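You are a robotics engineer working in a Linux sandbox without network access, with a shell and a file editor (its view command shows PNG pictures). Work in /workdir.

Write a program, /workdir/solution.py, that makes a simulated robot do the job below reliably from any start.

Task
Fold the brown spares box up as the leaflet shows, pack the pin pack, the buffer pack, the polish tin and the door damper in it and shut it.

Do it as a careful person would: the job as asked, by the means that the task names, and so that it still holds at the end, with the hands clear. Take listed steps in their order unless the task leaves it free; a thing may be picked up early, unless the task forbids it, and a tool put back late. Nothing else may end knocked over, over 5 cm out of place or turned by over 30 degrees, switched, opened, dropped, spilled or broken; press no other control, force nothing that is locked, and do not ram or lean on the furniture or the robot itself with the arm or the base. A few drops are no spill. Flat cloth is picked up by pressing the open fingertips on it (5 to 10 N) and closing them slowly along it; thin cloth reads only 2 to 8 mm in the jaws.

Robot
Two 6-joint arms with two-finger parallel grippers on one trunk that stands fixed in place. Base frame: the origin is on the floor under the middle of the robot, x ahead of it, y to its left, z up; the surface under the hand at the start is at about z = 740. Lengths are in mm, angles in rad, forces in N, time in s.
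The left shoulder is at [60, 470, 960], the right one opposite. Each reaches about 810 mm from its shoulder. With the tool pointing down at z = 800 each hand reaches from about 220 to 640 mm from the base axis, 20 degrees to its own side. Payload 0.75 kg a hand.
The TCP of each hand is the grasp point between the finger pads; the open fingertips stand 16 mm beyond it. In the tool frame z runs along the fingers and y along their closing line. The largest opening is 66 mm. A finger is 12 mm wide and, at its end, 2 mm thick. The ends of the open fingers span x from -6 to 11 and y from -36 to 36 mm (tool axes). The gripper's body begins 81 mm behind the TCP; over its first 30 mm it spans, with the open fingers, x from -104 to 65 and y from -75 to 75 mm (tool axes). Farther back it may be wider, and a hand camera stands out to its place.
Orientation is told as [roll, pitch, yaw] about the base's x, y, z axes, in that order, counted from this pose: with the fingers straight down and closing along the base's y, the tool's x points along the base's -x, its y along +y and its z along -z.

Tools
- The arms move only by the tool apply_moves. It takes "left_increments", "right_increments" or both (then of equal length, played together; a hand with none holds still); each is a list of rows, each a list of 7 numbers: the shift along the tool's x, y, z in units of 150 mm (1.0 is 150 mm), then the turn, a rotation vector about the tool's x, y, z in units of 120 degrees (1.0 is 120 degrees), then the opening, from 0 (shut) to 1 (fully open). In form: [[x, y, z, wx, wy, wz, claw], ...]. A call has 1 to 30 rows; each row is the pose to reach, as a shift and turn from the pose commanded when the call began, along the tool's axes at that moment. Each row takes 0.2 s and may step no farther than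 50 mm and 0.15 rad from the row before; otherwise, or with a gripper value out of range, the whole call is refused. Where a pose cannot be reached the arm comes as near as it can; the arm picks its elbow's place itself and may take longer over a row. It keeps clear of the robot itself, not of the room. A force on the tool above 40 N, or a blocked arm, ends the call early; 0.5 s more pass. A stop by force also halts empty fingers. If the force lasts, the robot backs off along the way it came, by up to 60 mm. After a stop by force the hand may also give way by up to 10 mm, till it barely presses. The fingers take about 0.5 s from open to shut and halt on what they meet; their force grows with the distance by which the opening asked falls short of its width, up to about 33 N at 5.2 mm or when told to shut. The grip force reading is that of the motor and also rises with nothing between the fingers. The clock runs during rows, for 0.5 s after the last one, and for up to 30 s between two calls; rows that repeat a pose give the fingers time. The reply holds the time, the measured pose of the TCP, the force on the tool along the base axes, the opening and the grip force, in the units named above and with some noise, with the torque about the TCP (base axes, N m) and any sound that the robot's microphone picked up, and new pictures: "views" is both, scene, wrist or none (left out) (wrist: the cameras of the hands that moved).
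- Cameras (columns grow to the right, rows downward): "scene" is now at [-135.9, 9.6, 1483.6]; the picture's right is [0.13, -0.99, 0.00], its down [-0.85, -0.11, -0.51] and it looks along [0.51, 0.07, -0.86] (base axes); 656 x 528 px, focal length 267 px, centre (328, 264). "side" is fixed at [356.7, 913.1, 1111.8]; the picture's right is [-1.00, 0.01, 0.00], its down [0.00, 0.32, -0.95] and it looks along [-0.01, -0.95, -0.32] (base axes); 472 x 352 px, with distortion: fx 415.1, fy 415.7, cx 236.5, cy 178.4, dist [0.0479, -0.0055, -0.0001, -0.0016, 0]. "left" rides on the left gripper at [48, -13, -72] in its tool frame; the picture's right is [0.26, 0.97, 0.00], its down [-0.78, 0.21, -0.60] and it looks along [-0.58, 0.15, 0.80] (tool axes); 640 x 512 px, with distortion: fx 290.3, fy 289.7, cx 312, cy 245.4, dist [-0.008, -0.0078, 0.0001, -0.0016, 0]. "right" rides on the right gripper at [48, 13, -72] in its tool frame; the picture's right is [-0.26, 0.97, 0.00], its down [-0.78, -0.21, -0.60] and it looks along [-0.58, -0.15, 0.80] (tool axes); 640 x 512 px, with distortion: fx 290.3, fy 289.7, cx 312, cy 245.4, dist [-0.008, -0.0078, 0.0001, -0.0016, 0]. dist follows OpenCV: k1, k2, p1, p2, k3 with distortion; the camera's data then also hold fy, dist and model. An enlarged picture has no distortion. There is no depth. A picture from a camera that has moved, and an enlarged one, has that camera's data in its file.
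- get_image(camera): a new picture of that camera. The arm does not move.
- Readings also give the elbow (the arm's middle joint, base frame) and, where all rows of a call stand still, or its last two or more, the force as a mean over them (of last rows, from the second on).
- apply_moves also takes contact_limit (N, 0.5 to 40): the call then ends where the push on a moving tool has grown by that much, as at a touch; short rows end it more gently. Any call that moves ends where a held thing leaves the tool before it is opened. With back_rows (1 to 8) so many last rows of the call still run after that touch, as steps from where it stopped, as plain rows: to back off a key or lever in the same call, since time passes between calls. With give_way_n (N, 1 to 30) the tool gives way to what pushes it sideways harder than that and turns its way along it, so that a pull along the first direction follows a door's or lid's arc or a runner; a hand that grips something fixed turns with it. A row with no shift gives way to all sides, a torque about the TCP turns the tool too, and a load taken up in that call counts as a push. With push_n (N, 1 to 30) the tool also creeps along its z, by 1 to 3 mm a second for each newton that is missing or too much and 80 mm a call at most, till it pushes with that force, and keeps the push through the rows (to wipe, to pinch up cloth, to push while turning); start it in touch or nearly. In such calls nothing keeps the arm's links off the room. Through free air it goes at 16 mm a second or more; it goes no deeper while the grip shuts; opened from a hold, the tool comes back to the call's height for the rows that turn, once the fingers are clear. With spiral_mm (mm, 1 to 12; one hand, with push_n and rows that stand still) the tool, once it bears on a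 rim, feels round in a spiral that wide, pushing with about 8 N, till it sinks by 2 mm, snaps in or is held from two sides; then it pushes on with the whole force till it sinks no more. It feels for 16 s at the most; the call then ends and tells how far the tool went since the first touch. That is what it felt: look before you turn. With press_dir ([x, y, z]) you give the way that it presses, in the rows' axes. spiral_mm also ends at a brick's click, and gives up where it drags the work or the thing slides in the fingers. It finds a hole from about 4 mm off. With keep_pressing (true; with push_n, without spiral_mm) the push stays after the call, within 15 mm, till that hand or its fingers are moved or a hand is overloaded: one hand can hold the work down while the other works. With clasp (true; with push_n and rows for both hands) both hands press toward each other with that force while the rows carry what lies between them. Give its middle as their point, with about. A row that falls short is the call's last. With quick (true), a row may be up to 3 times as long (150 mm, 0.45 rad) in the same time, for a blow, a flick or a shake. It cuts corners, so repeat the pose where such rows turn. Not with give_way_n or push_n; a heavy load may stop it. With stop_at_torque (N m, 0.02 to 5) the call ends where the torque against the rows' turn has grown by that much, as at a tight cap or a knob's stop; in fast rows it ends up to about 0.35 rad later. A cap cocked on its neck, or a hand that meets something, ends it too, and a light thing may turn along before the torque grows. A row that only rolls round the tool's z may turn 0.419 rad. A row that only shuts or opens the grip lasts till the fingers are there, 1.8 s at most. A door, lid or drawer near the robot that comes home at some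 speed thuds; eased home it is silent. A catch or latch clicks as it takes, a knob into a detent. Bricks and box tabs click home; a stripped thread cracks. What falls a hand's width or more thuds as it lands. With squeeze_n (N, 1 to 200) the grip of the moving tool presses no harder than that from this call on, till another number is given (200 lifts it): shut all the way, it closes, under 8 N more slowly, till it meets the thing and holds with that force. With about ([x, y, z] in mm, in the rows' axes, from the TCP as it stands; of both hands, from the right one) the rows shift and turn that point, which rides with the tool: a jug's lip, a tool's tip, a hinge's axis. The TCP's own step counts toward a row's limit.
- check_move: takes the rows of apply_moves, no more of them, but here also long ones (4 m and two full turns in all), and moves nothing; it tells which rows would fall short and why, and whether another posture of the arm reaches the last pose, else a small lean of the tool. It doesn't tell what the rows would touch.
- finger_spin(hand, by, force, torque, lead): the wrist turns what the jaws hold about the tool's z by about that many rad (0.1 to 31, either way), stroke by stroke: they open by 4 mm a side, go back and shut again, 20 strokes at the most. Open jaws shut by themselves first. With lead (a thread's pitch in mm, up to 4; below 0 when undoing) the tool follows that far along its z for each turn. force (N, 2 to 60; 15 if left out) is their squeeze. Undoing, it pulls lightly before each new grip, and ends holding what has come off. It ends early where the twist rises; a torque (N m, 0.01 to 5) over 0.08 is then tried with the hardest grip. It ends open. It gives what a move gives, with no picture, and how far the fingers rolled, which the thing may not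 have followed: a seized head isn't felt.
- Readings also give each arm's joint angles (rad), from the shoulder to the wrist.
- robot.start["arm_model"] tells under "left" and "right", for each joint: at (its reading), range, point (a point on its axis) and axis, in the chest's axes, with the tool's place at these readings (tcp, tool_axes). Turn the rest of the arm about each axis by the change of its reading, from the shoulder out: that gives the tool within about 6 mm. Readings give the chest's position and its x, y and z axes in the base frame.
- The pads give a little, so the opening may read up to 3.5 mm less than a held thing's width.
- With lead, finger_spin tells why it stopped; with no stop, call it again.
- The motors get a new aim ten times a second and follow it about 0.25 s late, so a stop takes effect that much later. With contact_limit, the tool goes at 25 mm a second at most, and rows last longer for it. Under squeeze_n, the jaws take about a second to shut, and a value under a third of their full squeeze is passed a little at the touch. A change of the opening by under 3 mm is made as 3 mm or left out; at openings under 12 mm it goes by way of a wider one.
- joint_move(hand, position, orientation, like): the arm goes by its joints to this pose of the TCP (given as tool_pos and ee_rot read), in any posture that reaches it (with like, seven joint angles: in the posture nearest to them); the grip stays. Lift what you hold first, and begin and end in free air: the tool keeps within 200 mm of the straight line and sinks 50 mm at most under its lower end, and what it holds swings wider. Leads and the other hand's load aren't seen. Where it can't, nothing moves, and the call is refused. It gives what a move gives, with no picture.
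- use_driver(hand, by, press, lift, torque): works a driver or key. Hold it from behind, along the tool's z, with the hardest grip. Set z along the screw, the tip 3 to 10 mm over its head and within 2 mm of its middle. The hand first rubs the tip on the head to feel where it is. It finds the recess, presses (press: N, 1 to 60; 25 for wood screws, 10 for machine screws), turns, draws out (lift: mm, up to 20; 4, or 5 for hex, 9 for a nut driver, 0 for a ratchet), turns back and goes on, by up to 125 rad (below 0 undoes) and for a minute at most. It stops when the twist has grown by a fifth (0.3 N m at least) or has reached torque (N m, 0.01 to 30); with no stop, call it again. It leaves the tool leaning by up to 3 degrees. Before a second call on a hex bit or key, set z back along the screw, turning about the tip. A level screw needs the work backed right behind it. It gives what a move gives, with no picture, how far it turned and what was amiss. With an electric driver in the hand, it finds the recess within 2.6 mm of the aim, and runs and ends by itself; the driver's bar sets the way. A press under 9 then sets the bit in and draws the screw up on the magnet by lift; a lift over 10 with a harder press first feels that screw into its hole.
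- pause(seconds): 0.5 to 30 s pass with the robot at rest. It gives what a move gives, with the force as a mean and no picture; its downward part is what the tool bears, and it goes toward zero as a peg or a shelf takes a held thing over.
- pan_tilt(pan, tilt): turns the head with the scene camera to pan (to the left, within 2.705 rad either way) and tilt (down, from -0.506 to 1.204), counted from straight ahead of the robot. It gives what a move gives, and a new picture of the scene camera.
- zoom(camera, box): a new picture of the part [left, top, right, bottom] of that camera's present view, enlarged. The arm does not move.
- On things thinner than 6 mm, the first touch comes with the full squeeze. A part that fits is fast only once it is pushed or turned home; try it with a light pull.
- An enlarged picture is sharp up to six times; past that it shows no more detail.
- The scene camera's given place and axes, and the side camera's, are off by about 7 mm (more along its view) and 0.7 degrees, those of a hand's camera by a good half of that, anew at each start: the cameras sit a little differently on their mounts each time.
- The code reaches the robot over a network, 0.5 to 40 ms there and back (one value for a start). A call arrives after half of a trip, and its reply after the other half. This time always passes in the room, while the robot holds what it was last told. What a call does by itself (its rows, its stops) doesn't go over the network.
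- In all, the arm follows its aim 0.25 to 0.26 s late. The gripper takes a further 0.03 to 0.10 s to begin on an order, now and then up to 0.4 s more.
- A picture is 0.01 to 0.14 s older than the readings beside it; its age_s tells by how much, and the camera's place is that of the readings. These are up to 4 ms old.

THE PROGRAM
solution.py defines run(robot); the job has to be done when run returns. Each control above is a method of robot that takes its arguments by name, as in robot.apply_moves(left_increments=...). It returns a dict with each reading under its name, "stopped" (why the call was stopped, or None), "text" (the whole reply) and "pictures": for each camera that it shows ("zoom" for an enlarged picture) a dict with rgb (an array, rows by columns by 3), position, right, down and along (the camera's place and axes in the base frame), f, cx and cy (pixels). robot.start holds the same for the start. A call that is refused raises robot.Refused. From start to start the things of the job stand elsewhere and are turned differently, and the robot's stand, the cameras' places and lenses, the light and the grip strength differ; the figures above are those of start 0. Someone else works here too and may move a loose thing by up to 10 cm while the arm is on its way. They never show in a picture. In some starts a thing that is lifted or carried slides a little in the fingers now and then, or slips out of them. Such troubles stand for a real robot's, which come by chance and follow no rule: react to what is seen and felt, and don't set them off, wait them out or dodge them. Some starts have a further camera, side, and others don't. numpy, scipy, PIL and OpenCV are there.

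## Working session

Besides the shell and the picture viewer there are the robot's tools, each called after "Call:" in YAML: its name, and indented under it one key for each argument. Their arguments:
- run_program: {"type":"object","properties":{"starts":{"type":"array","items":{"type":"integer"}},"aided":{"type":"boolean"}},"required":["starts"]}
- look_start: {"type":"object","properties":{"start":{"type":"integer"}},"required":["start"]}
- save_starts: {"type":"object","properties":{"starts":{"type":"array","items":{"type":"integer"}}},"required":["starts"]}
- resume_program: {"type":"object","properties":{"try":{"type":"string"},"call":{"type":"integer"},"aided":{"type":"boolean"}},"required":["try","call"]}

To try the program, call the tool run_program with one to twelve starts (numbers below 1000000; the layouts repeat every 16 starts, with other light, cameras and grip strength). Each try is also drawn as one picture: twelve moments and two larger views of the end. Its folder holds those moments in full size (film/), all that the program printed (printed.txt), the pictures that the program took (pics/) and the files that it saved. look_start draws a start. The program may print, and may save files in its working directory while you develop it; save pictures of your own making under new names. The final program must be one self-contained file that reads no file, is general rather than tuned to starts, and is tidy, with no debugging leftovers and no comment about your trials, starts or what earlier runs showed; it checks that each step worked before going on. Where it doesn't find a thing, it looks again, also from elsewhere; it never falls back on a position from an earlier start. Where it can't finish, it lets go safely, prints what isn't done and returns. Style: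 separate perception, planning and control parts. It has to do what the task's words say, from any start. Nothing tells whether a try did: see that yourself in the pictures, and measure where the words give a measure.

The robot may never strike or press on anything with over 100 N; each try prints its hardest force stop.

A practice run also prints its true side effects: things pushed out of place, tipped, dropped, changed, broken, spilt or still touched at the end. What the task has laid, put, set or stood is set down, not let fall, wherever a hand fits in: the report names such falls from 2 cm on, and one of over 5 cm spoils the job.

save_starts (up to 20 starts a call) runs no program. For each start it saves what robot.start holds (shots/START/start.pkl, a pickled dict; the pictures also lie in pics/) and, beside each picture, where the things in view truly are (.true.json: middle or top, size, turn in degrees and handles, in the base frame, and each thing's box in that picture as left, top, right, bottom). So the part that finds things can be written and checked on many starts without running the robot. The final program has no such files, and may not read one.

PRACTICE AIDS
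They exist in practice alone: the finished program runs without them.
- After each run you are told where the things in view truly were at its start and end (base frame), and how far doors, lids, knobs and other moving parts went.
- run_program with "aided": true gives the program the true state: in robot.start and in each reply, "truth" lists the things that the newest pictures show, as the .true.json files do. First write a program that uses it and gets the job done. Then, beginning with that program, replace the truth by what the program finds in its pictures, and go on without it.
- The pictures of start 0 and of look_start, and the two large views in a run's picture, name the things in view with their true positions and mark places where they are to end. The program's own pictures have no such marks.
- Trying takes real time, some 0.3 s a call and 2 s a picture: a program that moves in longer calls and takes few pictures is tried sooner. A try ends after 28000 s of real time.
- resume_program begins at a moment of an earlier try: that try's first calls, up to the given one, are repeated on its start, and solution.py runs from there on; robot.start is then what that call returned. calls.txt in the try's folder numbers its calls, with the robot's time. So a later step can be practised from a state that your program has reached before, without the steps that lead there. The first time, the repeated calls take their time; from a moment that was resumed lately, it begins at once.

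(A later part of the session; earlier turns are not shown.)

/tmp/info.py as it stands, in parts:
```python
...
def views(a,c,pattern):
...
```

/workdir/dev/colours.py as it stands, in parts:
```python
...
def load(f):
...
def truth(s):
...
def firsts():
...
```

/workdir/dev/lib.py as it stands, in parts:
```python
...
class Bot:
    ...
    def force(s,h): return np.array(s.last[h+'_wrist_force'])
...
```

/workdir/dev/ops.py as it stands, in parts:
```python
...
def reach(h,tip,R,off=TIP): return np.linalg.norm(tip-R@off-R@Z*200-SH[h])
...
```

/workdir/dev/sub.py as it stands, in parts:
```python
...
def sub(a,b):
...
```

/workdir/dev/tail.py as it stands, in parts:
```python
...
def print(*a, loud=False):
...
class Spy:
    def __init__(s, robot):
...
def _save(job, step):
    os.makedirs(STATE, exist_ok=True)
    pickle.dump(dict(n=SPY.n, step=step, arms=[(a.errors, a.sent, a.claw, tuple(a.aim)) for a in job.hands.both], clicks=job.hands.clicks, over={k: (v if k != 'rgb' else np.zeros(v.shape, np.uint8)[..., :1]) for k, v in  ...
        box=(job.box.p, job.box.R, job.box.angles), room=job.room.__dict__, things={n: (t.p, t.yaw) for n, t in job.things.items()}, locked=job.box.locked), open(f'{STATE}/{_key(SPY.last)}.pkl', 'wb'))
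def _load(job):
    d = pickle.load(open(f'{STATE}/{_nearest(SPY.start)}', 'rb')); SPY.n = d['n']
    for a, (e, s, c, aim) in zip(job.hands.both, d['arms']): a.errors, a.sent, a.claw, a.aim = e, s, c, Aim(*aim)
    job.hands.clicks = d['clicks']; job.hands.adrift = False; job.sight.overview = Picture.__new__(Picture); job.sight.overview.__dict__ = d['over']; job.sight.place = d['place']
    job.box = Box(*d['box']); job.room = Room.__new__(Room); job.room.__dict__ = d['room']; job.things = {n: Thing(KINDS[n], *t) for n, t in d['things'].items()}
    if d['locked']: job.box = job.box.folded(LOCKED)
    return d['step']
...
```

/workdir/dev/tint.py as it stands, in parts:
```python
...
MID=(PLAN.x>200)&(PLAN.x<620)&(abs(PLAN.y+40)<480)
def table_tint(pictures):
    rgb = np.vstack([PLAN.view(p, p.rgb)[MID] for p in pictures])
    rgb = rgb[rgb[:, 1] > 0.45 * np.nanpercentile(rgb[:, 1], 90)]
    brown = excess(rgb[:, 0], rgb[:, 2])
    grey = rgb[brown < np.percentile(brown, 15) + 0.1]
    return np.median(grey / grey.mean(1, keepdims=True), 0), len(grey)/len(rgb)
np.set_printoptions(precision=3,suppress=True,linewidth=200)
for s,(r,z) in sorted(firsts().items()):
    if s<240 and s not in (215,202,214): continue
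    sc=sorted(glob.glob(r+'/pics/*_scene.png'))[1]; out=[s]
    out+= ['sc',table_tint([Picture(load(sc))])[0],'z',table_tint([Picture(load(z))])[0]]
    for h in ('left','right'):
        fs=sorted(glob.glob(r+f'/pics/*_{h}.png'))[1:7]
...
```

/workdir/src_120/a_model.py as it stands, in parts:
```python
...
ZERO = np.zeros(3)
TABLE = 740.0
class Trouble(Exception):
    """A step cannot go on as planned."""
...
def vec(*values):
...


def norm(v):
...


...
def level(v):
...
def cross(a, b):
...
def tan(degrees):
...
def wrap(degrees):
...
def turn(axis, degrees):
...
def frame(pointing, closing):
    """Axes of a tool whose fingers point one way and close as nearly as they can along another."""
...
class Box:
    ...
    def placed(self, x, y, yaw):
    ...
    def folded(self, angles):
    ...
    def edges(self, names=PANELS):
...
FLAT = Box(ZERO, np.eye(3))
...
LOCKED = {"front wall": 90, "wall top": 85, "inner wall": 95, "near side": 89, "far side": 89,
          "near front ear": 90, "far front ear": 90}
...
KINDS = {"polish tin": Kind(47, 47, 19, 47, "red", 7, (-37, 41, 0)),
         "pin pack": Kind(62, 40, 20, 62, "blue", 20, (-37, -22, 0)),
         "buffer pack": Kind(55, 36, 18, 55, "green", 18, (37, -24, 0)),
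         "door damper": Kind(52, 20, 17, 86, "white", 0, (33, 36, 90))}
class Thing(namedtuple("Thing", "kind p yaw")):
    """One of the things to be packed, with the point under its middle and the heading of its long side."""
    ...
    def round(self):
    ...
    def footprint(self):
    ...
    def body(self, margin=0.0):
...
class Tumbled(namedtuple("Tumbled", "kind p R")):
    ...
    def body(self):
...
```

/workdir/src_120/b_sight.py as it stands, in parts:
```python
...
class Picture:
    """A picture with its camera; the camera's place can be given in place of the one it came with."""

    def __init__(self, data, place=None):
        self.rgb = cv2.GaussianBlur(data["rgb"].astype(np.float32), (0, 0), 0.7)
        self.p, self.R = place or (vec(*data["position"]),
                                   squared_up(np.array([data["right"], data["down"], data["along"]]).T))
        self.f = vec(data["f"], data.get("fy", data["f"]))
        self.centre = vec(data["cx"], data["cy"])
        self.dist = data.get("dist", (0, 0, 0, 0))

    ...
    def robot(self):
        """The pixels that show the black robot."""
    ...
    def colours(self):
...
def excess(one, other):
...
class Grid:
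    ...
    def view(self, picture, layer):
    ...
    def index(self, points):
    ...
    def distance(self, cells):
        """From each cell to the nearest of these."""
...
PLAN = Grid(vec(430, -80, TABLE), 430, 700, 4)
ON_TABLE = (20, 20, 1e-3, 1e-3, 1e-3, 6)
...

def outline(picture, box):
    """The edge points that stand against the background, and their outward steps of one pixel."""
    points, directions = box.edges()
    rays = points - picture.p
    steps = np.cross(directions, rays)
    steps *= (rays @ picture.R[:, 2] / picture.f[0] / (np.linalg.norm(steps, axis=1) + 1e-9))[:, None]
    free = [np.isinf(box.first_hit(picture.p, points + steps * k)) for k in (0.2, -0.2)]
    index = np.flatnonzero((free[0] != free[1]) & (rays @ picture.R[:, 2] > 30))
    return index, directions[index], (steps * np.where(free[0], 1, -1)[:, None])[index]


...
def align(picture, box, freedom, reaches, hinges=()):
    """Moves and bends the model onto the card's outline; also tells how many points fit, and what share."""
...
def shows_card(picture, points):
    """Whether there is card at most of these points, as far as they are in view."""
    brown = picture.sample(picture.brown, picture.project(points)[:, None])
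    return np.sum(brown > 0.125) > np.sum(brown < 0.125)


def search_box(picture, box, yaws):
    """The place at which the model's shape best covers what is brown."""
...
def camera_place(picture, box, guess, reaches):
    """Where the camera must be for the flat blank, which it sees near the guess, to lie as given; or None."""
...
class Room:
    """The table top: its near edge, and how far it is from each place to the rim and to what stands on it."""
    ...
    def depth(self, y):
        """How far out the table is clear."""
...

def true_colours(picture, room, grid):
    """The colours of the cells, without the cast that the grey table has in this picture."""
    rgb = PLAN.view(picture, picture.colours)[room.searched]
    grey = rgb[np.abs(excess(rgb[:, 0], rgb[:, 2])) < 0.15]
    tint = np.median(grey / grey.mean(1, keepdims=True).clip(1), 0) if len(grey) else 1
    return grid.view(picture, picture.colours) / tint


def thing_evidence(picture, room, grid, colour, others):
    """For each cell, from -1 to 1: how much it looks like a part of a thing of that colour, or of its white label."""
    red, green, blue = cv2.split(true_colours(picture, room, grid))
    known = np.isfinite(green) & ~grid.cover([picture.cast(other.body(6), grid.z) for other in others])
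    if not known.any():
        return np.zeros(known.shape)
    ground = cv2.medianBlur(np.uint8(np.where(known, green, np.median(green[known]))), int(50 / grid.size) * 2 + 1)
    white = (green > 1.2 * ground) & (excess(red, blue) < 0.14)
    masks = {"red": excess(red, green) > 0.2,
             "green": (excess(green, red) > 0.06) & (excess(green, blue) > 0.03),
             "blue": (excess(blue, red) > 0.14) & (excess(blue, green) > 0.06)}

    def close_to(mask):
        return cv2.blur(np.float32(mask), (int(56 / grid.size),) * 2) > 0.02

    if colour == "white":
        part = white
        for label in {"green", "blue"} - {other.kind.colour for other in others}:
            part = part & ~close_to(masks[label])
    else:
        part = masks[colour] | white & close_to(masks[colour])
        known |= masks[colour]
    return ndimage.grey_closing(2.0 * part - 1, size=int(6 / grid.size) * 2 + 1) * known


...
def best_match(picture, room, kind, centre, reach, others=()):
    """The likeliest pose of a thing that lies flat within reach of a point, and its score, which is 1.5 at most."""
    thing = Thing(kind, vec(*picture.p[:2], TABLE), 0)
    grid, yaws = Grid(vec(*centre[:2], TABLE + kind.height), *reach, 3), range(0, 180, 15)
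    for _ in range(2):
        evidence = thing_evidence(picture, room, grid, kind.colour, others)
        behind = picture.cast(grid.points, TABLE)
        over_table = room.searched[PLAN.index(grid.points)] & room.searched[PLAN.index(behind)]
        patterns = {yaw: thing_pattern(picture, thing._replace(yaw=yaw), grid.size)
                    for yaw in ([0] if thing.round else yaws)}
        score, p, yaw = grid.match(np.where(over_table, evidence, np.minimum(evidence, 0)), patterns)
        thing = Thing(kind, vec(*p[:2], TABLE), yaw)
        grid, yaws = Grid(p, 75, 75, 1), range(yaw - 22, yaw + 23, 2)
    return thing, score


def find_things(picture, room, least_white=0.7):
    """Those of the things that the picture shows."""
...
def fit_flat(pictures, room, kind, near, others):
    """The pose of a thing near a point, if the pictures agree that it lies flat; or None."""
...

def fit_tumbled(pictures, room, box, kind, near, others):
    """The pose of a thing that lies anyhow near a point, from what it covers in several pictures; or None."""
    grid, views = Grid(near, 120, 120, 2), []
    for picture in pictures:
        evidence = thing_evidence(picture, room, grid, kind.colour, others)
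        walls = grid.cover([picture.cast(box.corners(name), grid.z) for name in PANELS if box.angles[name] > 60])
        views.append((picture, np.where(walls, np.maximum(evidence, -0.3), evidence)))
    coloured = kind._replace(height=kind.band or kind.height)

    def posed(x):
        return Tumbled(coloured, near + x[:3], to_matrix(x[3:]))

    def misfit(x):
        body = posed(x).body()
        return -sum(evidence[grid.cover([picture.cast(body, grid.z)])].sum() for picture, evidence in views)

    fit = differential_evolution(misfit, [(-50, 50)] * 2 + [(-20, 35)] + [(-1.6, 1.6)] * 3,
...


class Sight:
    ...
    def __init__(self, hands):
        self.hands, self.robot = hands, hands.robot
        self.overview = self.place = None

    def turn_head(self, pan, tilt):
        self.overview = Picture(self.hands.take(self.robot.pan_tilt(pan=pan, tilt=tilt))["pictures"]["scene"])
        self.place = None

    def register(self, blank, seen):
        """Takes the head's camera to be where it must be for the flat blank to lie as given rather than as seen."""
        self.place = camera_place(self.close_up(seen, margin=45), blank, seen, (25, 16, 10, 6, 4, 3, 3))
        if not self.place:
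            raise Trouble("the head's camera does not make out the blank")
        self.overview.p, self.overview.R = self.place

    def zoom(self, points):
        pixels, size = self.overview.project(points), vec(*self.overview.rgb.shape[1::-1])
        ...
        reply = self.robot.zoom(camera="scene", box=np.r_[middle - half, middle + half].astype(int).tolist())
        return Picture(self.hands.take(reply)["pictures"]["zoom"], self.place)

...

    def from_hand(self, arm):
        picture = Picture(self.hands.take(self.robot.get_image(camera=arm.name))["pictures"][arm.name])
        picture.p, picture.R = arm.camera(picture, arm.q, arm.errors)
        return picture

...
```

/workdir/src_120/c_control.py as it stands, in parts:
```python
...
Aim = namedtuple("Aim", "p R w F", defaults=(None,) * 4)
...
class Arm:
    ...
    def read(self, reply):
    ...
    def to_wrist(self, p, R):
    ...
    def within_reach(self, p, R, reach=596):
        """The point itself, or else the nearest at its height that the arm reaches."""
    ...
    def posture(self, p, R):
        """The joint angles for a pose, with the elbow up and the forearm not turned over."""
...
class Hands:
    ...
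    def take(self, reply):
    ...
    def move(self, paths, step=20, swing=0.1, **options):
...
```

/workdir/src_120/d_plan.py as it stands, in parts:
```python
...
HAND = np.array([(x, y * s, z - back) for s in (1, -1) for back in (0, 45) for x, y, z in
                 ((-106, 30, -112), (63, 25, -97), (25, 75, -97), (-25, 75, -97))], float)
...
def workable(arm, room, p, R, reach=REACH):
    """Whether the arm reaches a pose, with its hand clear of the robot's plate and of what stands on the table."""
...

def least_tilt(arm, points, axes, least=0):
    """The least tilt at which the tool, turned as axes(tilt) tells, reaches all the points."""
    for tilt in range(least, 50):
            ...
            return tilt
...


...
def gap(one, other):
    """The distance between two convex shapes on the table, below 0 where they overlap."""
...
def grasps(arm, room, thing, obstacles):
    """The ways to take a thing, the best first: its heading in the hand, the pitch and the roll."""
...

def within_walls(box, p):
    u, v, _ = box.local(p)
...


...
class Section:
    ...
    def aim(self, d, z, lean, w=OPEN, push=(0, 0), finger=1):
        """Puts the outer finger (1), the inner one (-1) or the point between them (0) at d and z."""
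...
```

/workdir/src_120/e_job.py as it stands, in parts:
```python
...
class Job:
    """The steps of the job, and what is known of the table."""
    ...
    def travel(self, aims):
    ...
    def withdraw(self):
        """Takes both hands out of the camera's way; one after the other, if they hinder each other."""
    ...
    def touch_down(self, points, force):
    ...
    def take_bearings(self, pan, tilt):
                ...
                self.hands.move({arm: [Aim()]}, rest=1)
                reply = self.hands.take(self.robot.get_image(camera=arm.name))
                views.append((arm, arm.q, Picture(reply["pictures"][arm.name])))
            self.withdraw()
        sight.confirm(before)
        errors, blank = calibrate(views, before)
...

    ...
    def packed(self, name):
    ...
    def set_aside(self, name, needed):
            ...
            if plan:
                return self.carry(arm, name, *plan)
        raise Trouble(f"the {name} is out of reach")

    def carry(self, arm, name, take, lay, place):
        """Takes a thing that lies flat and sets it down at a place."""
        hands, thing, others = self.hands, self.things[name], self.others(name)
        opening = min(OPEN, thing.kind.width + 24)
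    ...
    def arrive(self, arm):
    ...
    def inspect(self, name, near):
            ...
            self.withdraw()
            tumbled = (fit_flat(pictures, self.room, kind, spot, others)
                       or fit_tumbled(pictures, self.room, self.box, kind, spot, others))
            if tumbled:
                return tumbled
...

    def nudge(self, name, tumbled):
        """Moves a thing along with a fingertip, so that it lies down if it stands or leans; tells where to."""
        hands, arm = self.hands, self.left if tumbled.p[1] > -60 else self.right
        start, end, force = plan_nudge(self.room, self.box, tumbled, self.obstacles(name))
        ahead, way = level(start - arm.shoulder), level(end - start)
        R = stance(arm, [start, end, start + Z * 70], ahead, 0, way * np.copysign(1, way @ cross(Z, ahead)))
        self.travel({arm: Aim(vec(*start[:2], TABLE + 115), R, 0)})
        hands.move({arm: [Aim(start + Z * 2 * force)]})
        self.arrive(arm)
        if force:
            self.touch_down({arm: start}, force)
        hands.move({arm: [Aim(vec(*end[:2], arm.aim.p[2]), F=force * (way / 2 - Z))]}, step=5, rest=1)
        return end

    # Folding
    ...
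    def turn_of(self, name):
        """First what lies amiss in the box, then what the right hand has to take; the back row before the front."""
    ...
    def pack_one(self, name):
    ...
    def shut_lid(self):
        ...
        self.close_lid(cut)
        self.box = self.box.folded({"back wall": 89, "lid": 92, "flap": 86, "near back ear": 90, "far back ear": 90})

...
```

```bash
cd /workdir && sed -n 460,492p src/e_job.py; grep -n "def pack(" -A45 src/e_job.py; grep -n "^HAND" -B2 -A6 src/*.py;  grep -n "^KINDS" -B12 -A8 src/a_model.py
```

```text
    def fold_ear(self, side, end):
        """One hand grips the side wall; the other sweeps the ear round and pinches it towards the wall."""
        hands = self.hands
        self.bring(side + " ears")
        arm, holder = hands.both if end == "front" else hands.both[::-1]
        (_, at), (tilt, grip) = self.ear_aims(arm, side), self.ear_aims(holder, side)
        e = 22 + 24 * tan(tilt + 20) if end == "front" else 30
        angle = self.angle(f"{side} {end} ear")
        outside = polar(59, min(angle, 0))[1] - 20
        self.travel({arm: at(outside, -34, 4, 100), holder: grip(17, e, 44, 100)})
        self.sight.confirm(self.box)
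        hands.move({holder: [grip(17, e, 44, 27)]})
        hands.settle(holder)
        if hands.grip(holder, FULL_GRIP, grip(0, e, 0, 27)) < 0.8:
            raise Trouble("the fingers missed the side wall")
        hands.move({arm: [at(outside, -34, 4)]})
        hands.settle(arm, within=2)
        hands.move({arm: [at(-20, -34, 4), at(10, -36, 30), at(27, -22, 50), at(33, 0, 54), at(31, 28, 44)]}, step=6)
        d = (26 if end == "front" else 18) - 6 * (angle > 35)
        hands.move({arm: [at(d + 3, 30, d + 6), at(d, 30, d + 2)]}, step=3, rest=3)
        hands.wait(4)
        hands.move({arm: [at(28, 28, 36), at(30, 27, 42, 100)]}, step=10)
        hands.move({holder: [grip(12, e, 24, 27), grip(12, e - 6, 24, 100)]})

    def fold_front(self):
        hinges = {"front wall": 95, "wall top": 100}, {"wall top": 100, "inner wall": 110}
        self.persist(lambda: self.angle("front wall") > 24, self.raise_front_wall, *hinges, tries=4)
        self.hands.clicks = 0
        self.persist(lambda: self.box.locked, self.lock_front_wall, *hinges, tries=5)

    def lock_front_wall(self):
        """The click of the tabs tells that they hold; once it has been heard, the wall is only pressed home."""
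        if not self.hands.clicks:
624:    def pack(self):
625-        self.find(KINDS)
626-        reason = "it did not work"
627-        for _ in range(3 * len(KINDS)):
628-            waiting = [name for name in KINDS if not self.packed(name)]
629-            if not waiting:
630-                return
631-            try:
632-                self.pack_one(min(waiting, key=self.turn_of))
633-            except Trouble as trouble:
634-                reason = str(trouble)
635-            self.look()
636-            self.find(KINDS)
637-        raise Trouble(reason)
638-
639-    def turn_of(self, name):
640-        """First what lies amiss in the box, then what the right hand has to take; the back row before the front."""
641-        return name in self.loose(), self.hemmed_in(name), self.left_takes(name), -KINDS[name].place[1]
642-
643-    def left_takes(self, name):
644-        thing = self.things[name]
645-        return thing.p[1] > -20 or next(grasps(self.right, self.room, thing, []), None) is None
646-
647-    def pack_one(self, name):
648-        arm = self.left if self.left_takes(name) else self.right
649-        box = self.bring(arm.name + " packs")
650-        thing = self.things[name]
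651-        plan = plan_carry(arm, self.room, thing, self.obstacles(name), places_inside(box, thing, self.others(name)),
652-                          24 if arm.side > 0 else 48)
653-        if plan:
654-            self.carry(arm, name, *plan)
655-        else:
656-            self.set_aside(name, needed_area(box, box))
657-
658-    # The lid
659-
660-    def fold_lid(self):
661-        lying = {"back wall": 60, "lid": 40}
662-        self.persist(lambda: self.angle("flap") > 38, self.fold_flap, lying, {"flap": 120}, tries=5)
663-        for side in ("far", "near"):
664-            name = side + " wing"
665-            self.persist(lambda: self.angle(name) > 86, lambda: self.fold_wing(side), lying, {name: 135}, tries=5)
666-
667-    def hold_lid(self, u, v, toward, least):
668-        """Presses the lid flat on the table with the left hand."""
669-        box, arm = self.box, self.left
src/d_plan.py-7-# The robot's own plate, and the outermost points of a hand in its axes, counted from the fingertips.
src/d_plan.py-8-PLATE_EDGE, PLATE_TOP = 178, 845
src/d_plan.py:9:HAND = np.array([(x, y * s, z - back) for s in (1, -1) for back in (0, 45) for x, y, z in
src/d_plan.py-10-                 ((-106, 30, -112), (63, 25, -97), (25, 75, -97), (-25, 75, -97))], float)
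src/d_plan.py-11-
src/d_plan.py-12-# Where the base is to lie for a step: its y, its best, least and greatest x, how far the table must reach in
src/d_plan.py-13-# towards the robot from its middle, and how far out a hand needs room beside which v.
src/d_plan.py-14-Station = namedtuple("Station", "y best least most support room v")
src/d_plan.py-15-STATIONS = {"far side": Station(-65, 350, 320, 378, 58, 187, 0),
218-FLAT = Box(ZERO, np.eye(3))
219-# Creasing a side wall hard may bend its ears backward, down to this angle.
220-LEAST = {name: -60 if name.endswith(" ear") else 0 for name in PANELS}
221-# The hinges that go on giving way under the lid's weight.
222-SAGGING = ("back wall", "lid")
223-# The hinges that are fixed once the tabs are in their slots.
224-LOCKED = {"front wall": 90, "wall top": 85, "inner wall": 95, "near side": 89, "far side": 89,
225-          "near front ear": 90, "far front ear": 90}
226-
227-# Each thing's size, its length with what sticks out at either end, how far its colour runs down its sides,
228-# and its place in the box: u, v and the turn of its long side from v.
229-Kind = namedtuple("Kind", "length width height span colour band place")
230:KINDS = {"polish tin": Kind(47, 47, 19, 47, "red", 7, (-37, 41, 0)),
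231-         "pin pack": Kind(62, 40, 20, 62, "blue", 20, (-37, -22, 0)),
232-         "buffer pack": Kind(55, 36, 18, 55, "green", 18, (37, -24, 0)),
233-         "door damper": Kind(52, 20, 17, 86, "white", 0, (33, 36, 90))}
234-
235-
236-class Thing(namedtuple("Thing", "kind p yaw")):
237-    """One of the things to be packed, with the point under its middle and the heading of its long side."""
238-
```

```bash
cd /workdir && cat > dev/reach261.py <<'E'
exec(open('/workdir/dev/colours.py').read().split("if __name__")[0])
import pickle
def setup(r,s):
    zs=sorted(glob.glob(r+'/pics/*_zoom.png')); b=truth(s)['brown spares box']; blank=FLAT.placed(*b['centre'][:2],b['yaw'])
    P=Picture(load(zs[0])); seen=align(P,search_box(P,FLAT.placed(400,-60,180),range(0,360,4)),ON_TABLE,(12,8,5,4,3))[0]
    place=camera_place(Picture(load(zs[1])),blank,seen,(25,16,10,6,4,3,3)); room=Room(Picture(load(zs[0]),place),blank)
    class Rb: Refused=KeyError
    rb=Rb(); rb.start=pickle.load(open(f'/workdir/shots/{s%16}/start.pkl','rb')); job=Job(rb); job.room=room; job.box=blank; job.sight.place=place
    return job,zs
if __name__=='__main__':
    job,zs=setup('runs/121_start261',261); room=job.room
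    print('depth',[(y,int(room.depth(y))) for y in range(200,-400,-40)], truth(261).get('leaflet'))
    things=find_things(Picture(load(zs[-1]),job.sight.place),room); print({n:(np.int32(t.p[:2]),t.yaw) for n,t in things.items()})
    t=things['door damper']
    for arm in job.hands.both:
        print(arm.name,arm.shoulder,'dist',norm(t.p-arm.shoulder))
        for rm,nm in ((room,'room'),(None,'no room')):
            g=[(int(wrap(h.yaw-t.yaw)),p,r) for h,p,r in grasps(arm,rm,t,[])]; print('  ',nm,len(g),g[:12])
E
python3 dev/reach261.py; grep -n "def reaches" -A22 src/*.py; grep -n "^REACH" -B2 -A2 src/*.py
```

```text
depth [(200, 858), (160, 858), (120, 858), (80, 766), (40, 698), (0, 694), (-40, 690), (-80, 682), (-120, 678), (-160, 674), (-200, 670), (-240, 666), (-280, 658), (-320, 654), (-360, 706)] None
{'polish tin': (array([407,  -5], dtype=int32), 0), 'pin pack': (array([565, 215], dtype=int32), 116), 'buffer pack': (array([429, 213], dtype=int32), 23), 'door damper': (array([656,  43], dtype=int32), 71)}
left [ 60.3 470.  959.9] dist 765.2081416189977
   room 0 []
   no room 0 []
right [  60.3 -470.   959.9] dist 816.3231590491599
   room 0 []
   no room 0 []
src/c_control.py:101:    def reaches(self, p, R, reach=REACH):
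src/c_control.py-102-        """Whether a pose lies within that reach of the wrist, and the shoulder has play left to bear down."""
src/c_control.py-103-        wrist = self.to_wrist(p, R)
src/c_control.py-104-        stretch = norm(wrist)
src/c_control.py-105-        return 240 < stretch < reach and np.degrees(np.arcsin(wrist[2] / stretch) + np.arccos(stretch / 606)) > 13.5
src/c_control.py-106-
src/c_control.py-107-    def within_reach(self, p, R, reach=596):
src/c_control.py-108-        """The point itself, or else the nearest at its height that the arm reaches."""
src/c_control.py-109-        wrist = self.to_wrist(p, R)
src/c_control.py-110-        return p - level(wrist) * max(0, norm(wrist[:2]) - np.sqrt(max(reach ** 2 - wrist[2] ** 2, 0)))
src/c_control.py-111-
src/c_control.py-112-    def joints(self, p, R, seed):
src/c_control.py-113-        q, miss = self.chain.solve(p, R, seed + self.offset)
src/c_control.py-114-        if miss > 1 or q[2] < 0:
src/c_control.py-115-            raise Trouble(f"a pose is out of the {self.name} arm's reach")
src/c_control.py-116-        return q - self.offset
src/c_control.py-117-
src/c_control.py-118-    def posture(self, p, R):
src/c_control.py-119-        """The joint angles for a pose, with the elbow up and the forearm not turned over."""
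src/c_control.py-120-        options = []
src/c_control.py-121-        for roll in (0, 2, -2):
src/c_control.py-122-            q, miss = self.chain.solve(p, R, vec(0.7, 0.33, 1.72, 0, 0.89, roll))
src/c_control.py-123-            q[5] = (q[5] + np.pi) % (2 * np.pi) - np.pi
src/c_control.py-8-JOINTS = [0, 1, 3, 4, 5, 6]
src/c_control.py-9-STIFFNESS = vec(160, 185, 310, 70, 150, 15)
src/c_control.py:10:REACH = 582.0
src/c_control.py-11-
src/c_control.py-12-# The point between the fingertips, the tool's axes, the opening and the push; None leaves one as it is.
```

```bash
cd /workdir && PYTHONPATH=dev python3 - <<'E'
from sub import *
sub('''    def __init__(self, data, place=None):
        self.rgb = cv2.GaussianBlur(data["rgb"].astype(np.float32), (0, 0), 0.7)
''','''    def __init__(self, data, place=None, tint=1):
        self.rgb = cv2.GaussianBlur(data["rgb"].astype(np.float32), (0, 0), 0.7) / tint
''')
sub('''def outline(picture, box):
''','''def table_tint(pictures):
    """The colour cast of a camera's pictures, as it shows on the grey table, which is less brown than the card."""
    middle = (PLAN.x > 200) & (PLAN.x < 620) & (np.abs(PLAN.y + 40) < 480)
    rgb = np.vstack([PLAN.view(picture, picture.rgb)[middle] for picture in pictures])
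    rgb = rgb[rgb[:, 1] > 0.45 * np.nanpercentile(rgb[:, 1], 90)]
    brown = excess(rgb[:, 0], rgb[:, 2])
    grey = rgb[brown < np.percentile(brown, 15) + 0.1]
    return np.median(grey / grey.mean(1, keepdims=True), 0)


def outline(picture, box):
''')
sub("np.sum(brown > 0.125) > np.sum(brown < 0.125)","np.sum(brown > 0.11) > np.sum(brown < 0.11)")
sub('''def true_colours(picture, room, grid):
    """The colours of the cells, without the cast that the grey table has in this picture."""
    rgb = PLAN.view(picture, picture.colours)[room.searched]
    grey = rgb[np.abs(excess(rgb[:, 0], rgb[:, 2])) < 0.15]
    tint = np.median(grey / grey.mean(1, keepdims=True).clip(1), 0) if len(grey) else 1
    return grid.view(picture, picture.colours) / tint


def thing_evidence(picture, room, grid, colour, others):''','''def thing_evidence(picture, grid, colour, others):''')
sub("cv2.split(true_colours(picture, room, grid))","cv2.split(grid.view(picture, picture.colours))")
sub('''        evidence = thing_evidence(picture, room, grid, kind.colour, others)
        behind''','''        evidence = thing_evidence(picture, grid, kind.colour, others)
        behind''')
sub('''        evidence = thing_evidence(picture, room, grid, kind.colour, others)
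        walls''','''        evidence = thing_evidence(picture, grid, kind.colour, others)
        walls''')
sub("def fit_tumbled(pictures, room, box, kind, near, others):","def fit_tumbled(pictures, box, kind, near, others):")
sub('''            tumbled = (fit_flat(pictures, self.room, kind, spot, others)
                       or fit_tumbled(pictures, self.room, self.box, kind, spot, others))
''','''            tumbled = (fit_flat(pictures, self.room, kind, spot, others)
                       or fit_tumbled(pictures, self.box, kind, spot, others))
''')
sub('''        self.overview = self.place = None

    def turn_head(self, pan, tilt):
        self.overview = Picture(self.hands.take(self.robot.pan_tilt(pan=pan, tilt=tilt))["pictures"]["scene"])
        self.place = None
''','''        self.overview = self.place = None
        self.tints = {}

    def balance(self, camera, pictures):
        """Takes a camera's colour cast out of these pictures and out of those to come."""
        self.tints[camera] = table_tint(pictures)
        for picture in pictures:
            picture.rgb /= self.tints[camera]

    def turn_head(self, pan, tilt):
        self.overview = Picture(self.hands.take(self.robot.pan_tilt(pan=pan, tilt=tilt))["pictures"]["scene"])
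        self.place = None
        self.balance("scene", [self.overview])
''')
sub('''["pictures"]["zoom"], self.place)''','''["pictures"]["zoom"], self.place, self.tints["scene"])''')
sub('''    def from_hand(self, arm):
        picture = Picture(self.hands.take(self.robot.get_image(camera=arm.name))["pictures"][arm.name])
        picture.p''','''    def snapshot(self, arm, tint=1):
        return Picture(self.hands.take(self.robot.get_image(camera=arm.name))["pictures"][arm.name], tint=tint)

    def from_hand(self, arm):
        picture = self.snapshot(arm, self.tints[arm.name])
        picture.p''')
sub('''                reply = self.hands.take(self.robot.get_image(camera=arm.name))
                views.append((arm, arm.q, Picture(reply["pictures"][arm.name])))
            self.withdraw()
''','''                picture = sight.snapshot(arm)
                views.append((arm, arm.q, picture))
            sight.balance(arm.name, [picture for taker, _, picture in views if taker is arm])
            self.withdraw()
''')
E
sed -i "s/place=job.sight.place,\$/place=job.sight.place, tints=job.sight.tints,/; s/job.sight.place = d\['place'\]\$/job.sight.place = d['place']; job.sight.tints = d.get('tints', dict(scene=1, left=1, right=1))/" dev/tail.py; grep -c tints dev/tail.py
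cat > dev/check_tint.py <<'E'
exec(open('/workdir/dev/colours.py').read().split("if __name__")[0])
worst=[]
for s,(r,z) in sorted(firsts().items()):
    sc=sorted(glob.glob(r+'/pics/*_scene.png'))[1]; tint=table_tint([Picture(load(sc))]); zs=sorted(glob.glob(r+'/pics/*_zoom.png'))
    T=truth(s); b=T['brown spares box']; blank=FLAT.placed(*b['centre'][:2],b['yaw'])
    P=Picture(load(z),None,tint); assert P.rgb.dtype==np.float32
    seen,fit,share=align(P,search_box(P,FLAT.placed(400,-60,180),range(0,360,4)),ON_TABLE,(12,8,5,4,3))
    place=camera_place(Picture(load(zs[1] if s!=257 else z),None,tint),blank,seen,(25,16,10,6,4,3,3))
    P=Picture(load(z),place,tint); room=Room(P,blank); found=find_things(P,room); errs=[]; scores=[]; got=[]
    for n,k in KINDS.items():
        t,sc=best_match(P,room,k,(430,-80),(330,640),got); got.append(t); scores.append(sc); errs.append(norm(t.p[:2]-T[n]['centre'][:2]))
    line='%d off %d,%.0f fit %d %.2f edge %d found %d err %s score %s'%(s,norm(seen.p-blank.p),wrap(seen.yaw-blank.yaw),fit,share,room.edge,len(found),np.int32(errs),np.round(scores,2))
    if s in(257,215,249,214) or len(found)<4 or max(errs)>13 or min(scores)<0.95 or not place or share<.8: print(line,flush=True)
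    worst.append((min(scores),max(errs),share))
print(len(worst),np.min(worst,0),np.max(worst,0))
E
time python3 dev/check_tint.py
```

```text
2
204 off 22,0 fit 264 0.85 edge 230 found 4 err [1 1 1 7] score [0.71 1.41 1.4  1.38]
209 off 38,0 fit 183 0.55 edge 230 found 4 err [3 0 2 5] score [1.41 1.41 1.39 1.37]
212 off 1,0 fit 269 0.80 edge 242 found 4 err [ 3  1  1 10] score [1.37 1.42 1.42 1.38]
213 off 3,-1 fit 207 0.52 edge 242 found 4 err [3 2 1 8] score [1.4  1.38 1.37 1.45]
214 off 12,1 fit 453 1.00 edge 230 found 4 err [ 3  2  1 10] score [1.37 1.41 1.24 1.39]
215 off 5,1 fit 209 0.82 edge 234 found 4 err [1 2 1 8] score [1.42 1.43 1.4  1.42]
216 off 5,-0 fit 362 0.80 edge 290 found 4 err [ 2  2  2 11] score [1.14 1.42 1.39 1.42]
220 off 6,1 fit 309 0.99 edge 230 found 3 err [1 1 1 7] score [0.7  1.39 1.39 1.4 ]
223 off 13,-0 fit 247 0.57 edge 230 found 4 err [2 1 0 8] score [1.37 1.38 1.38 1.38]
225 off 14,1 fit 209 0.60 edge 230 found 4 err [3 0 2 5] score [1.41 1.39 1.38 1.36]
226 off 8,-1 fit 199 0.71 edge 226 found 4 err [3 1 1 7] score [1.41 1.44 1.41 1.43]
227 off 4,-0 fit 255 0.62 edge 242 found 4 err [ 3  2  2 10] score [1.42 1.42 1.42 1.42]
229 off 7,-0 fit 302 0.76 edge 240 found 4 err [3 2 1 8] score [1.41 1.4  1.41 1.43]
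230 off 13,0 fit 275 0.61 edge 230 found 4 err [ 4  1  1 10] score [1.38 1.4  1.36 1.4 ]
236 off 21,0 fit 310 0.99 edge 234 found 3 err [1 2 2 8] score [0.62 1.31 1.37 1.4 ]
240 off 14,-0 fit 298 0.72 edge 242 found 4 err [2 1 0 6] score [1.42 1.4  1.4  1.37]
242 off 20,0 fit 202 0.73 edge 230 found 4 err [3 1 1 7] score [1.41 1.41 1.4  1.42]
244 off 17,1 fit 185 0.54 edge 242 found 4 err [3 0 1 9] score [1.35 1.42 1.42 1.38]
245 off 9,-0 fit 283 0.72 edge 238 found 4 err [3 1 0 8] score [1.35 1.37 1.27 1.45]
247 off 18,-0 fit 180 0.72 edge 234 found 4 err [1 2 1 8] score [1.41 1.4  1.4  1.43]
249 off 3,1 fit 254 0.82 edge 234 found 4 err [1 3 2 5] score [1.41 1.39 1.34 1.42]
252 off 30,-2 fit 193 0.60 edge 230 found 4 err [1 1 1 7] score [0.73 1.42 1.39 1.35]
253 off 4,-1 fit 313 0.78 edge 226 found 4 err [5 2 2 4] score [1.44 1.44 1.41 1.41]
257 off 7,1 fit 285 0.82 edge 226 found 4 err [3 1 2 6] score [1.2  1.38 1.4  1.35]
259 off 11,-1 fit 287 0.69 edge 242 found 4 err [ 3  2  3 10] score [1.37 1.41 1.33 1.45]
54 [0.62499261 5.         0.5175    ] [ 1.41539311 11.40175425  1.        ]
real	1m7.161s
user	1m5.751s
sys	0m1.347s
```

```bash
cd /workdir && sed -n 1,30p src/a_model.py; sed -n 236,262p src/a_model.py; grep -n "def bear" -A22 src/c_control.py; grep -n "def route" -A32 src/c_control.py; grep -n "def rise" -A16 src/c_control.py; sed -n 275,292p src/d_plan.py
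```

```text
"""Folds a mailer box as its leaflet shows, packs four things in it and shuts it.

Parts: geometry and the model of the box, perception, control, planning, and the steps of the job.
Lengths are in mm and forces in N; hinge angles, yaws and leans are in degrees.
"""
from collections import namedtuple
from contextlib import suppress
from copy import copy
from functools import cached_property
from itertools import product

import cv2
import numpy as np
from scipy import ndimage
from scipy.optimize import differential_evolution, least_squares
from scipy.spatial.transform import Rotation

# ---------------------------------------------------------------- geometry

X, Y, Z = np.eye(3)
ZERO = np.zeros(3)
TABLE = 740.0


class Trouble(Exception):
    """A step cannot go on as planned."""


class Slip(Trouble):
    """A thing has slipped out of the fingers."""
class Thing(namedtuple("Thing", "kind p yaw")):
    """One of the things to be packed, with the point under its middle and the heading of its long side."""

    @property
    def round(self):
        return self.kind.length == self.kind.width

    def shape(self, length, width):
        if self.round:
            corners = [polar(0.5, angle) for angle in range(0, 360, 20)]
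        else:
            corners = [(0.5, 0.5), (-0.5, 0.5), (-0.5, -0.5), (0.5, -0.5)]
        return self.p + np.multiply(corners, (length, width)) @ turn(Z, self.yaw)[:, :2].T

    def footprint(self):
        return self.shape(self.kind.span, self.kind.width)

    def body(self, margin=0.0):
        base = self.shape(self.kind.length + margin, self.kind.width + margin)
        return np.vstack([base, base + Z * self.kind.height])


class Tumbled(namedtuple("Tumbled", "kind p R")):
    """A thing that may lie anyhow, with its middle and the axes of its length, width and height."""

    def body(self):
        return self.p + (Thing(self.kind, -Z * self.kind.height / 2, 0).body()) @ self.R.T
266:    def bear(self, arm, force, tries=4):
267-        """Makes a fingertip that rests on something press straight down with this force."""
268-        for _ in range(tries):
269-            error = arm.force - force * Z
270-            if abs(error[2]) < 3 and norm(error[:2]) < 6:
271-                break
272-            error *= (0.6, 0.6, 0.9)
273-            self.play({arm: [(arm.sent + arm.strain(arm.q, error * min(1, 12 / norm(error))), arm.claw)]}, rest=2)
274-        arm.aim = arm.aim._replace(p=arm.pose()[0], F=-force * Z)
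275-
276-    def relax(self, *arms):
277-        pushing = [arm for arm in arms if arm.aim.F.any()]
278-        if pushing:
279-            self.move({arm: [Aim(F=ZERO)] for arm in pushing})
280-        for arm in arms:
281-            arm.rebase()
282-
283-    def rise(self, *arms, height=TABLE + 115):
284-        self.relax(*arms)
285-        paths = {arm: [Aim(arm.within_reach(vec(*arm.aim.p[:2], height), arm.aim.R))]
286-                 for arm in arms if arm.aim.p[2] < height - 10}
287-        if paths:
288-            self.move(paths)
158:    def route(self, p, R, w=None, floor=lambda p: 0):
159-        """Aims along a line that keeps above the floor, with the wrist turning the way its joints allow."""
160-        first, last = self.joints(self.aim.p, self.aim.R, self.q), self.posture(p, R)
161-        n = int(max(np.abs(last - first).max() / 0.13, norm(p - self.aim.p) / 38)) + 1
162-        aims = []
163-        for f in np.arange(1, n) / n:
164-            at, Q = self.aim.p + f * (p - self.aim.p), self.chain.pose(first + f * (last - first) + self.offset)[1]
165-            at[2] = max(at[2], floor(at))
166-            aims.append(Aim(self.within_reach(at, Q), Q))
167-        return aims + [Aim(p, R, w)]
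168-
169-
170-class Hands:
171-    """Moves both arms, keeping count of the poses that they were told."""
172-
173-    def __init__(self, robot):
174-        self.robot = robot
175-        self.left, self.right = self.both = [Arm(robot.start, name) for name in ("left", "right")]
176-        self.adrift = True
177-        self.clicks = 0
178-
179-    def take(self, reply):
180-        for arm in self.both:
181-            if arm.name + "_joint angles" in reply:
182-                arm.read(reply)
183-        self.clicks += sum(line.count("click") for line in reply["text"].splitlines() if "heard" in line)
184-        return reply
185-
186-    def wait(self, seconds):
187-        self.take(self.robot.pause(seconds=seconds))
188-
189-    def resync(self):
190-        """After a stop, tells each arm its aim outright, so that the count of what it was told is true again."""
283:    def rise(self, *arms, height=TABLE + 115):
284-        self.relax(*arms)
285-        paths = {arm: [Aim(arm.within_reach(vec(*arm.aim.p[:2], height), arm.aim.R))]
286-                 for arm in arms if arm.aim.p[2] < height - 10}
287-        if paths:
288-            self.move(paths)

def places_inside(box, thing, others):
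    """The thing's own place in the box or, if another thing is in the way, the nearest free ones."""
    u0, v0, heading = thing.kind.place
    options = [(u0, v0, heading), *product(range(-42, 43, 14), range(-34, 43, 15), (0, 90))]
    places = [Thing(thing.kind, box.at(u, v, CARD), box.yaw + 90 + by)
              for u, v, by in sorted(options, key=lambda option: np.hypot(option[0] - u0, option[1] - v0))]
    return [place for place in places if lies_inside(box, place)
            and all(gap(place.footprint(), other.footprint()) > 2 for other in others)][:1]


class Section:
    """The upright plane across a hinge, in which d runs outward from the hinge and z up from the table."""

    def __init__(self, origin, outward, closing):
        self.origin, self.n = origin, outward
        self.outer = np.sign(outward @ closing)
        self.slant = self.twist = ZERO
```

```bash
cd /workdir && PYTHONPATH=dev python3 - <<'E'
from sub import *
sub("from scipy.spatial.transform import Rotation\n","from scipy.spatial import ConvexHull\nfrom scipy.spatial.transform import Rotation\n")
sub("from collections import namedtuple\n","from collections import Counter, namedtuple\n")
sub('''(25, 75, -97), (-25, 75, -97))], float)
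''','''(25, 75, -97), (-25, 75, -97))], float)
HAND_FACES = ConvexHull([ZERO, *HAND]).equations
''')
sub('''def least_tilt(arm, points, axes, least=0):''','''def brushes(p, R, points):
    """Whether a hand with shut fingers comes too near to any of the points."""
    return np.any(np.max((points - p) @ R @ HAND_FACES[:, :3].T + HAND_FACES[:, 3], axis=1) < 10)


def least_tilt(arm, points, axes, least=0):''')
sub('''def within_walls(box, p):''','''def plan_draw(arms, room, box, thing, others):
    """The hand, its fingertips' way and its axes for drawing a thing by its top to within reach."""
    top = thing.p + Z * thing.kind.height
    card, bodies = PLAN.distance(footprint(box)), [other.body() for other in others]
    points = np.vstack([box.edges()[0], *bodies])
    for length, tilt, by, arm in product((60, 30), range(15, 58, 3), (0, 15, -15, 30, -30), arms):
        way = turn(Z, by) @ level(arm.shoulder - top)
        R = frame(-way * tan(tilt) - Z, cross(way, Z))
        poses, drawn = (top + Z * 70, top, top + way * length), thing._replace(p=thing.p + way * length).footprint()
        if (card[PLAN.index(drawn)].min() > 12 and all(gap(drawn, body) > 8 for body in bodies)
                and all(workable(arm, room, p, R, 592) and not brushes(p, R, points) for p in poses)):
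            return arm, *poses[1:], R
    return None


def within_walls(box, p):''')
sub('''                return self.carry(arm, name, *plan)
        raise Trouble(f"the {name} is out of reach")
''','''                return self.carry(arm, name, *plan)
        plan = plan_draw(self.hands.both, self.room, self.box, thing, others)
        if not plan:
            raise Trouble(f"the {name} is out of reach")
        return self.slide(*plan, 7)
''')
sub('''        hands, arm = self.hands, self.left if tumbled.p[1] > -60 else self.right
        start, end, force''','''        arm = self.left if tumbled.p[1] > -60 else self.right
        start, end, force''')
sub('''        self.travel({arm: Aim(vec(*start[:2], TABLE + 115), R, 0)})
        hands.move({arm: [Aim(start + Z * 2 * force)]})
        self.arrive(arm)
        if force:
            self.touch_down({arm: start}, force)
        hands.move({arm: [Aim(vec(*end[:2], arm.aim.p[2]), F=force * (way / 2 - Z))]}, step=5, rest=1)
        return end
''','''        self.slide(arm, start, end, R, force)
        return end

    def slide(self, arm, start, end, R, force):
        """Moves the shut fingertips along a level way, while they press down with this force."""
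        hands = self.hands
        self.travel({arm: Aim(arm.within_reach(vec(*start[:2], TABLE + 115), R), R, 0)})
        hands.move({arm: [Aim(start + Z * 2 * force)]})
        self.arrive(arm)
        if force:
            self.touch_down({arm: start}, force)
        hands.move({arm: [Aim(vec(*end[:2], arm.aim.p[2]), F=force * (level(end - start) / 2 - Z))]}, step=5, rest=1)
''')
sub('''        reason = "it did not work"
        for _ in range(3 * len(KINDS)):
            waiting = [name for name in KINDS if not self.packed(name)]
            if not waiting:
                return
            try:
                self.pack_one(min(waiting, key=self.turn_of))
            except Trouble as trouble:
                reason = str(trouble)
''','''        reason, troubles = "it did not work", Counter()
        for _ in range(4 * len(KINDS)):
            waiting = [name for name in KINDS if not self.packed(name)]
            if not waiting:
                return
            chosen = min(waiting, key=lambda name: (troubles[name] // 3, self.turn_of(name)))
            try:
                self.pack_one(chosen)
            except Trouble as trouble:
                reason = str(trouble)
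                troubles[chosen] += 1
''')
E
cat > dev/reachmap.py <<'E'
exec(open('/workdir/dev/reach261.py').read().split("if __name__=='__main__':\n    job")[0])
job,zs=setup('runs/121_start261',261); room=job.room; K=KINDS['door damper']
box=FLAT.placed(369,37,179).folded(LOCKED).folded({'back wall':30,'lid':12,'near back ear':90,'far back ear':90})
def can(t): return any(next(grasps(a,room,t,[]),None) for a in job.hands.both if norm(t.p-a.shoulder)<800)
ys=range(330,-160,-60); print('    ',*['%7d'%y for y in ys])
for x in (720,690,660,630,600):
    row=[]
    for y in ys:
        if room.to_standing[PLAN.index(vec(x,y,0))]<15: row.append('      #'); continue
        ts=[Thing(K,vec(x,y,TABLE),yaw) for yaw in (0,45,90,135)]; n=sum(map(can,ts)); d=plan_draw(job.hands.both,room,box,ts[2],[]) if n<4 else 0
        row.append('%7s'%('%d%s'%(n,'' if n==4 else ' no' if not d else ' %s%d'%(d[0].name[0],np.degrees(np.arccos(-d[3][2,2]))+.5))))
    print(x,*row,flush=True)
E
time python3 dev/reachmap.py
```

```text
         330     270     210     150      90      30     -30     -90    -150
720       4       4       4   0 l54    0 no       #       #       #       #
690       4       4       4       4    0 no       #       #       #       #
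660       4       4       4       4       4    0 no    0 no       4       4
630       4       4       4       4       4       4       4       4       4
600       4       4       4       4       4       4       4       4       4
real	0m8.837s
user	0m8.817s
sys	0m0.105s
```

```bash
cd /workdir && sed -n 60,135p src/c_control.py; cat > /tmp/t.py <<'E'
exec(open('/workdir/dev/reach261.py').read().split("if __name__=='__main__':\n    job")[0])
job,zs=setup('runs/121_start261',261); room=job.room; a=job.left
np.set_printoptions(precision=2,suppress=True,linewidth=200); print(a.chain.limits)
box=FLAT.placed(369,37,179).folded(LOCKED).folded({'back wall':30,'lid':12,'near back ear':90,'far back ear':90})
for top in (vec(656,43,757),vec(670,0,757)):
  way=level(a.shoulder-top)
  for tilt in range(39,66,3):
    R=frame(-way*tan(tilt)-Z,cross(way,Z)); w=a.to_wrist(top,R); s=norm(w)
    try: q=a.posture(top,R)
    except Trouble: q=None
    print(tilt,'%.0f %.1f'%(s,np.degrees(np.arcsin(w[2]/s)+np.arccos(min(1,s/606)))),q,'low %.0f'%((top+HAND@R.T)[:,2].min()-TABLE),[brushes(top+way*l,R,box.edges()[0]) for l in (0,30,60)])
E
python3 /tmp/t.py
```

```text
                  (P[5], 0.1), (p + R @ vec(-17, 0, -126), 0.6)]
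        load = [sum(axes[j] @ cross(c - P[j], -Z) * m * 0.00981 for c, m in masses[j - 1:]) for j in (1, 2)]
        return vec(-3, -9 - 5.7 * load[0], -3 - 3.3 * load[1], -2, -6, -5) / 1000, vec(3, -3, 0, 4, 5, 4) / 1000


class Arm:
    """One arm: its readings, the errors of its joints and camera, and what it was last told."""

    def __init__(self, start, name):
        self.name, self.side = name, 1 if name == "left" else -1
        chest = vec(*start["chest position"])
        self.shoulder = chest + vec(60, 470 * self.side, 0)
        self.chain = Chain(start["arm_model"][name], chest)
        self.errors = np.zeros(12)
        self.read(start)
        self.sent, self.claw = self.q, min(OPEN, self.width)
        self.rebase()

    @property
    def offset(self):
        return self.errors[:6]

    def read(self, reply):
        self.q = np.array(reply[self.name + "_joint angles"])[JOINTS]
        self.force = np.array(reply[self.name + "_wrist_force"])
        self.width = reply[self.name + "_width"]

    def pose(self):
        return self.chain.pose(self.q + self.offset)

    def camera(self, picture, q, errors):
        """The true place of the hand's camera, given the one that the readings tell."""
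        (p0, R0), (p1, R1) = self.chain.pose(q), self.chain.pose(q + errors[:6])
        return p1 + R1 @ (R0.T @ (picture.p - p0) + errors[6:9]), R1 @ R0.T @ picture.R @ to_matrix(errors[9:])

    def rebase(self):
        self.aim = Aim(*self.pose(), self.claw, ZERO)

    def to_wrist(self, p, R):
        return p - R @ (TIP + 200 * Z) - self.shoulder

    def reaches(self, p, R, reach=REACH):
        """Whether a pose lies within that reach of the wrist, and the shoulder has play left to bear down."""
        wrist = self.to_wrist(p, R)
        stretch = norm(wrist)
        return 240 < stretch < reach and np.degrees(np.arcsin(wrist[2] / stretch) + np.arccos(stretch / 606)) > 13.5

    def within_reach(self, p, R, reach=596):
        """The point itself, or else the nearest at its height that the arm reaches."""
        wrist = self.to_wrist(p, R)
        return p - level(wrist) * max(0, norm(wrist[:2]) - np.sqrt(max(reach ** 2 - wrist[2] ** 2, 0)))

    def joints(self, p, R, seed):
        q, miss = self.chain.solve(p, R, seed + self.offset)
        if miss > 1 or q[2] < 0:
            raise Trouble(f"a pose is out of the {self.name} arm's reach")
        return q - self.offset

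    def posture(self, p, R):
        """The joint angles for a pose, with the elbow up and the forearm not turned over."""
        options = []
        for roll in (0, 2, -2):
            q, miss = self.chain.solve(p, R, vec(0.7, 0.33, 1.72, 0, 0.89, roll))
            q[5] = (q[5] + np.pi) % (2 * np.pi) - np.pi
            options.append((miss + abs(q[3]) + 10 * (q[2] < 0), q - self.offset))
        return min(options, key=lambda option: option[0])[1]

    def strain(self, q, F):
        """How far the commands must lie beyond the joints to push with the force F."""
        return self.chain.jacobian(q + self.offset)[2][:3].T @ F / 1000 / STIFFNESS

    def plan(self, aims, step, swing):
        """Joint commands and openings that lead through the aims in spite of friction."""
        last, rows = self.aim, []
        q = self.joints(last.p, last.R, self.q)
        reached = q if last.F.any() else self.q
[[-3.05 -1.82  0.03 -3.05 -1.83 -3.05]
 [ 3.05  1.22  3.11  3.05  2.2   3.05]]
39 600 5.2 [ 0.62  1.29  0.48 -0.    0.69 -0.  ] low 53 [np.False_, np.False_, np.False_]
42 591 8.7 [ 0.62  1.23  0.63 -0.    0.55 -0.  ] low 47 [np.False_, np.False_, np.False_]
45 584 10.8 [ 0.62  1.19  0.74 -0.    0.43 -0.  ] low 41 [np.False_, np.False_, np.False_]
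48 577 12.3 [ 0.62  1.17  0.82 -0.    0.32 -0.  ] low 35 [np.False_, np.False_, np.False_]
51 570 13.2 [ 0.62  1.15  0.88 -0.    0.22 -0.  ] low 29 [np.False_, np.False_, np.False_]
54 564 13.8 [ 0.62  1.14  0.94 -0.    0.12  0.  ] low 23 [np.False_, np.False_, np.True_]
57 559 14.1 [ 0.62  1.13  0.98 -0.    0.03  0.  ] low 17 [np.False_, np.False_, np.True_]
60 555 14.1 [ 0.62  1.13  1.02  0.   -0.06 -0.  ] low 11 [np.False_, np.False_, np.True_]
63 551 13.8 [ 0.62  1.14  1.05  0.   -0.15 -0.  ] low 5 [np.False_, np.True_, np.True_]
39 636 -3.0 [ 0.66  1.45  0.14 -0.    0.86 -0.  ] low 53 [np.False_, np.False_, np.False_]
42 628 -3.7 [ 0.66  1.46  0.16 -0.    0.79 -0.  ] low 47 [np.False_, np.False_, np.False_]
45 620 -4.5 [ 0.66  1.47  0.17 -0.    0.72 -0.  ] low 41 [np.False_, np.False_, np.False_]
48 613 -5.3 [ 0.66  1.49  0.16 -0.    0.66 -0.  ] low 35 [np.False_, np.False_, np.False_]
51 607 -6.2 [ 0.66  1.53  0.1  -0.    0.62 -0.  ] low 29 [np.False_, np.False_, np.False_]
54 601 0.4 [ 0.66  1.37  0.45 -0.    0.38 -0.  ] low 23 [np.False_, np.False_, np.False_]
57 596 2.5 [ 0.66  1.34  0.56 -0.    0.25 -0.  ] low 17 [np.False_, np.False_, np.True_]
60 591 3.6 [ 0.66  1.32  0.63 -0.    0.14  0.  ] low 11 [np.False_, np.False_, np.True_]
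63 587 4.1 [ 0.66  1.31  0.69 -0.    0.05  0.  ] low 5 [np.False_, np.False_, np.True_]
```

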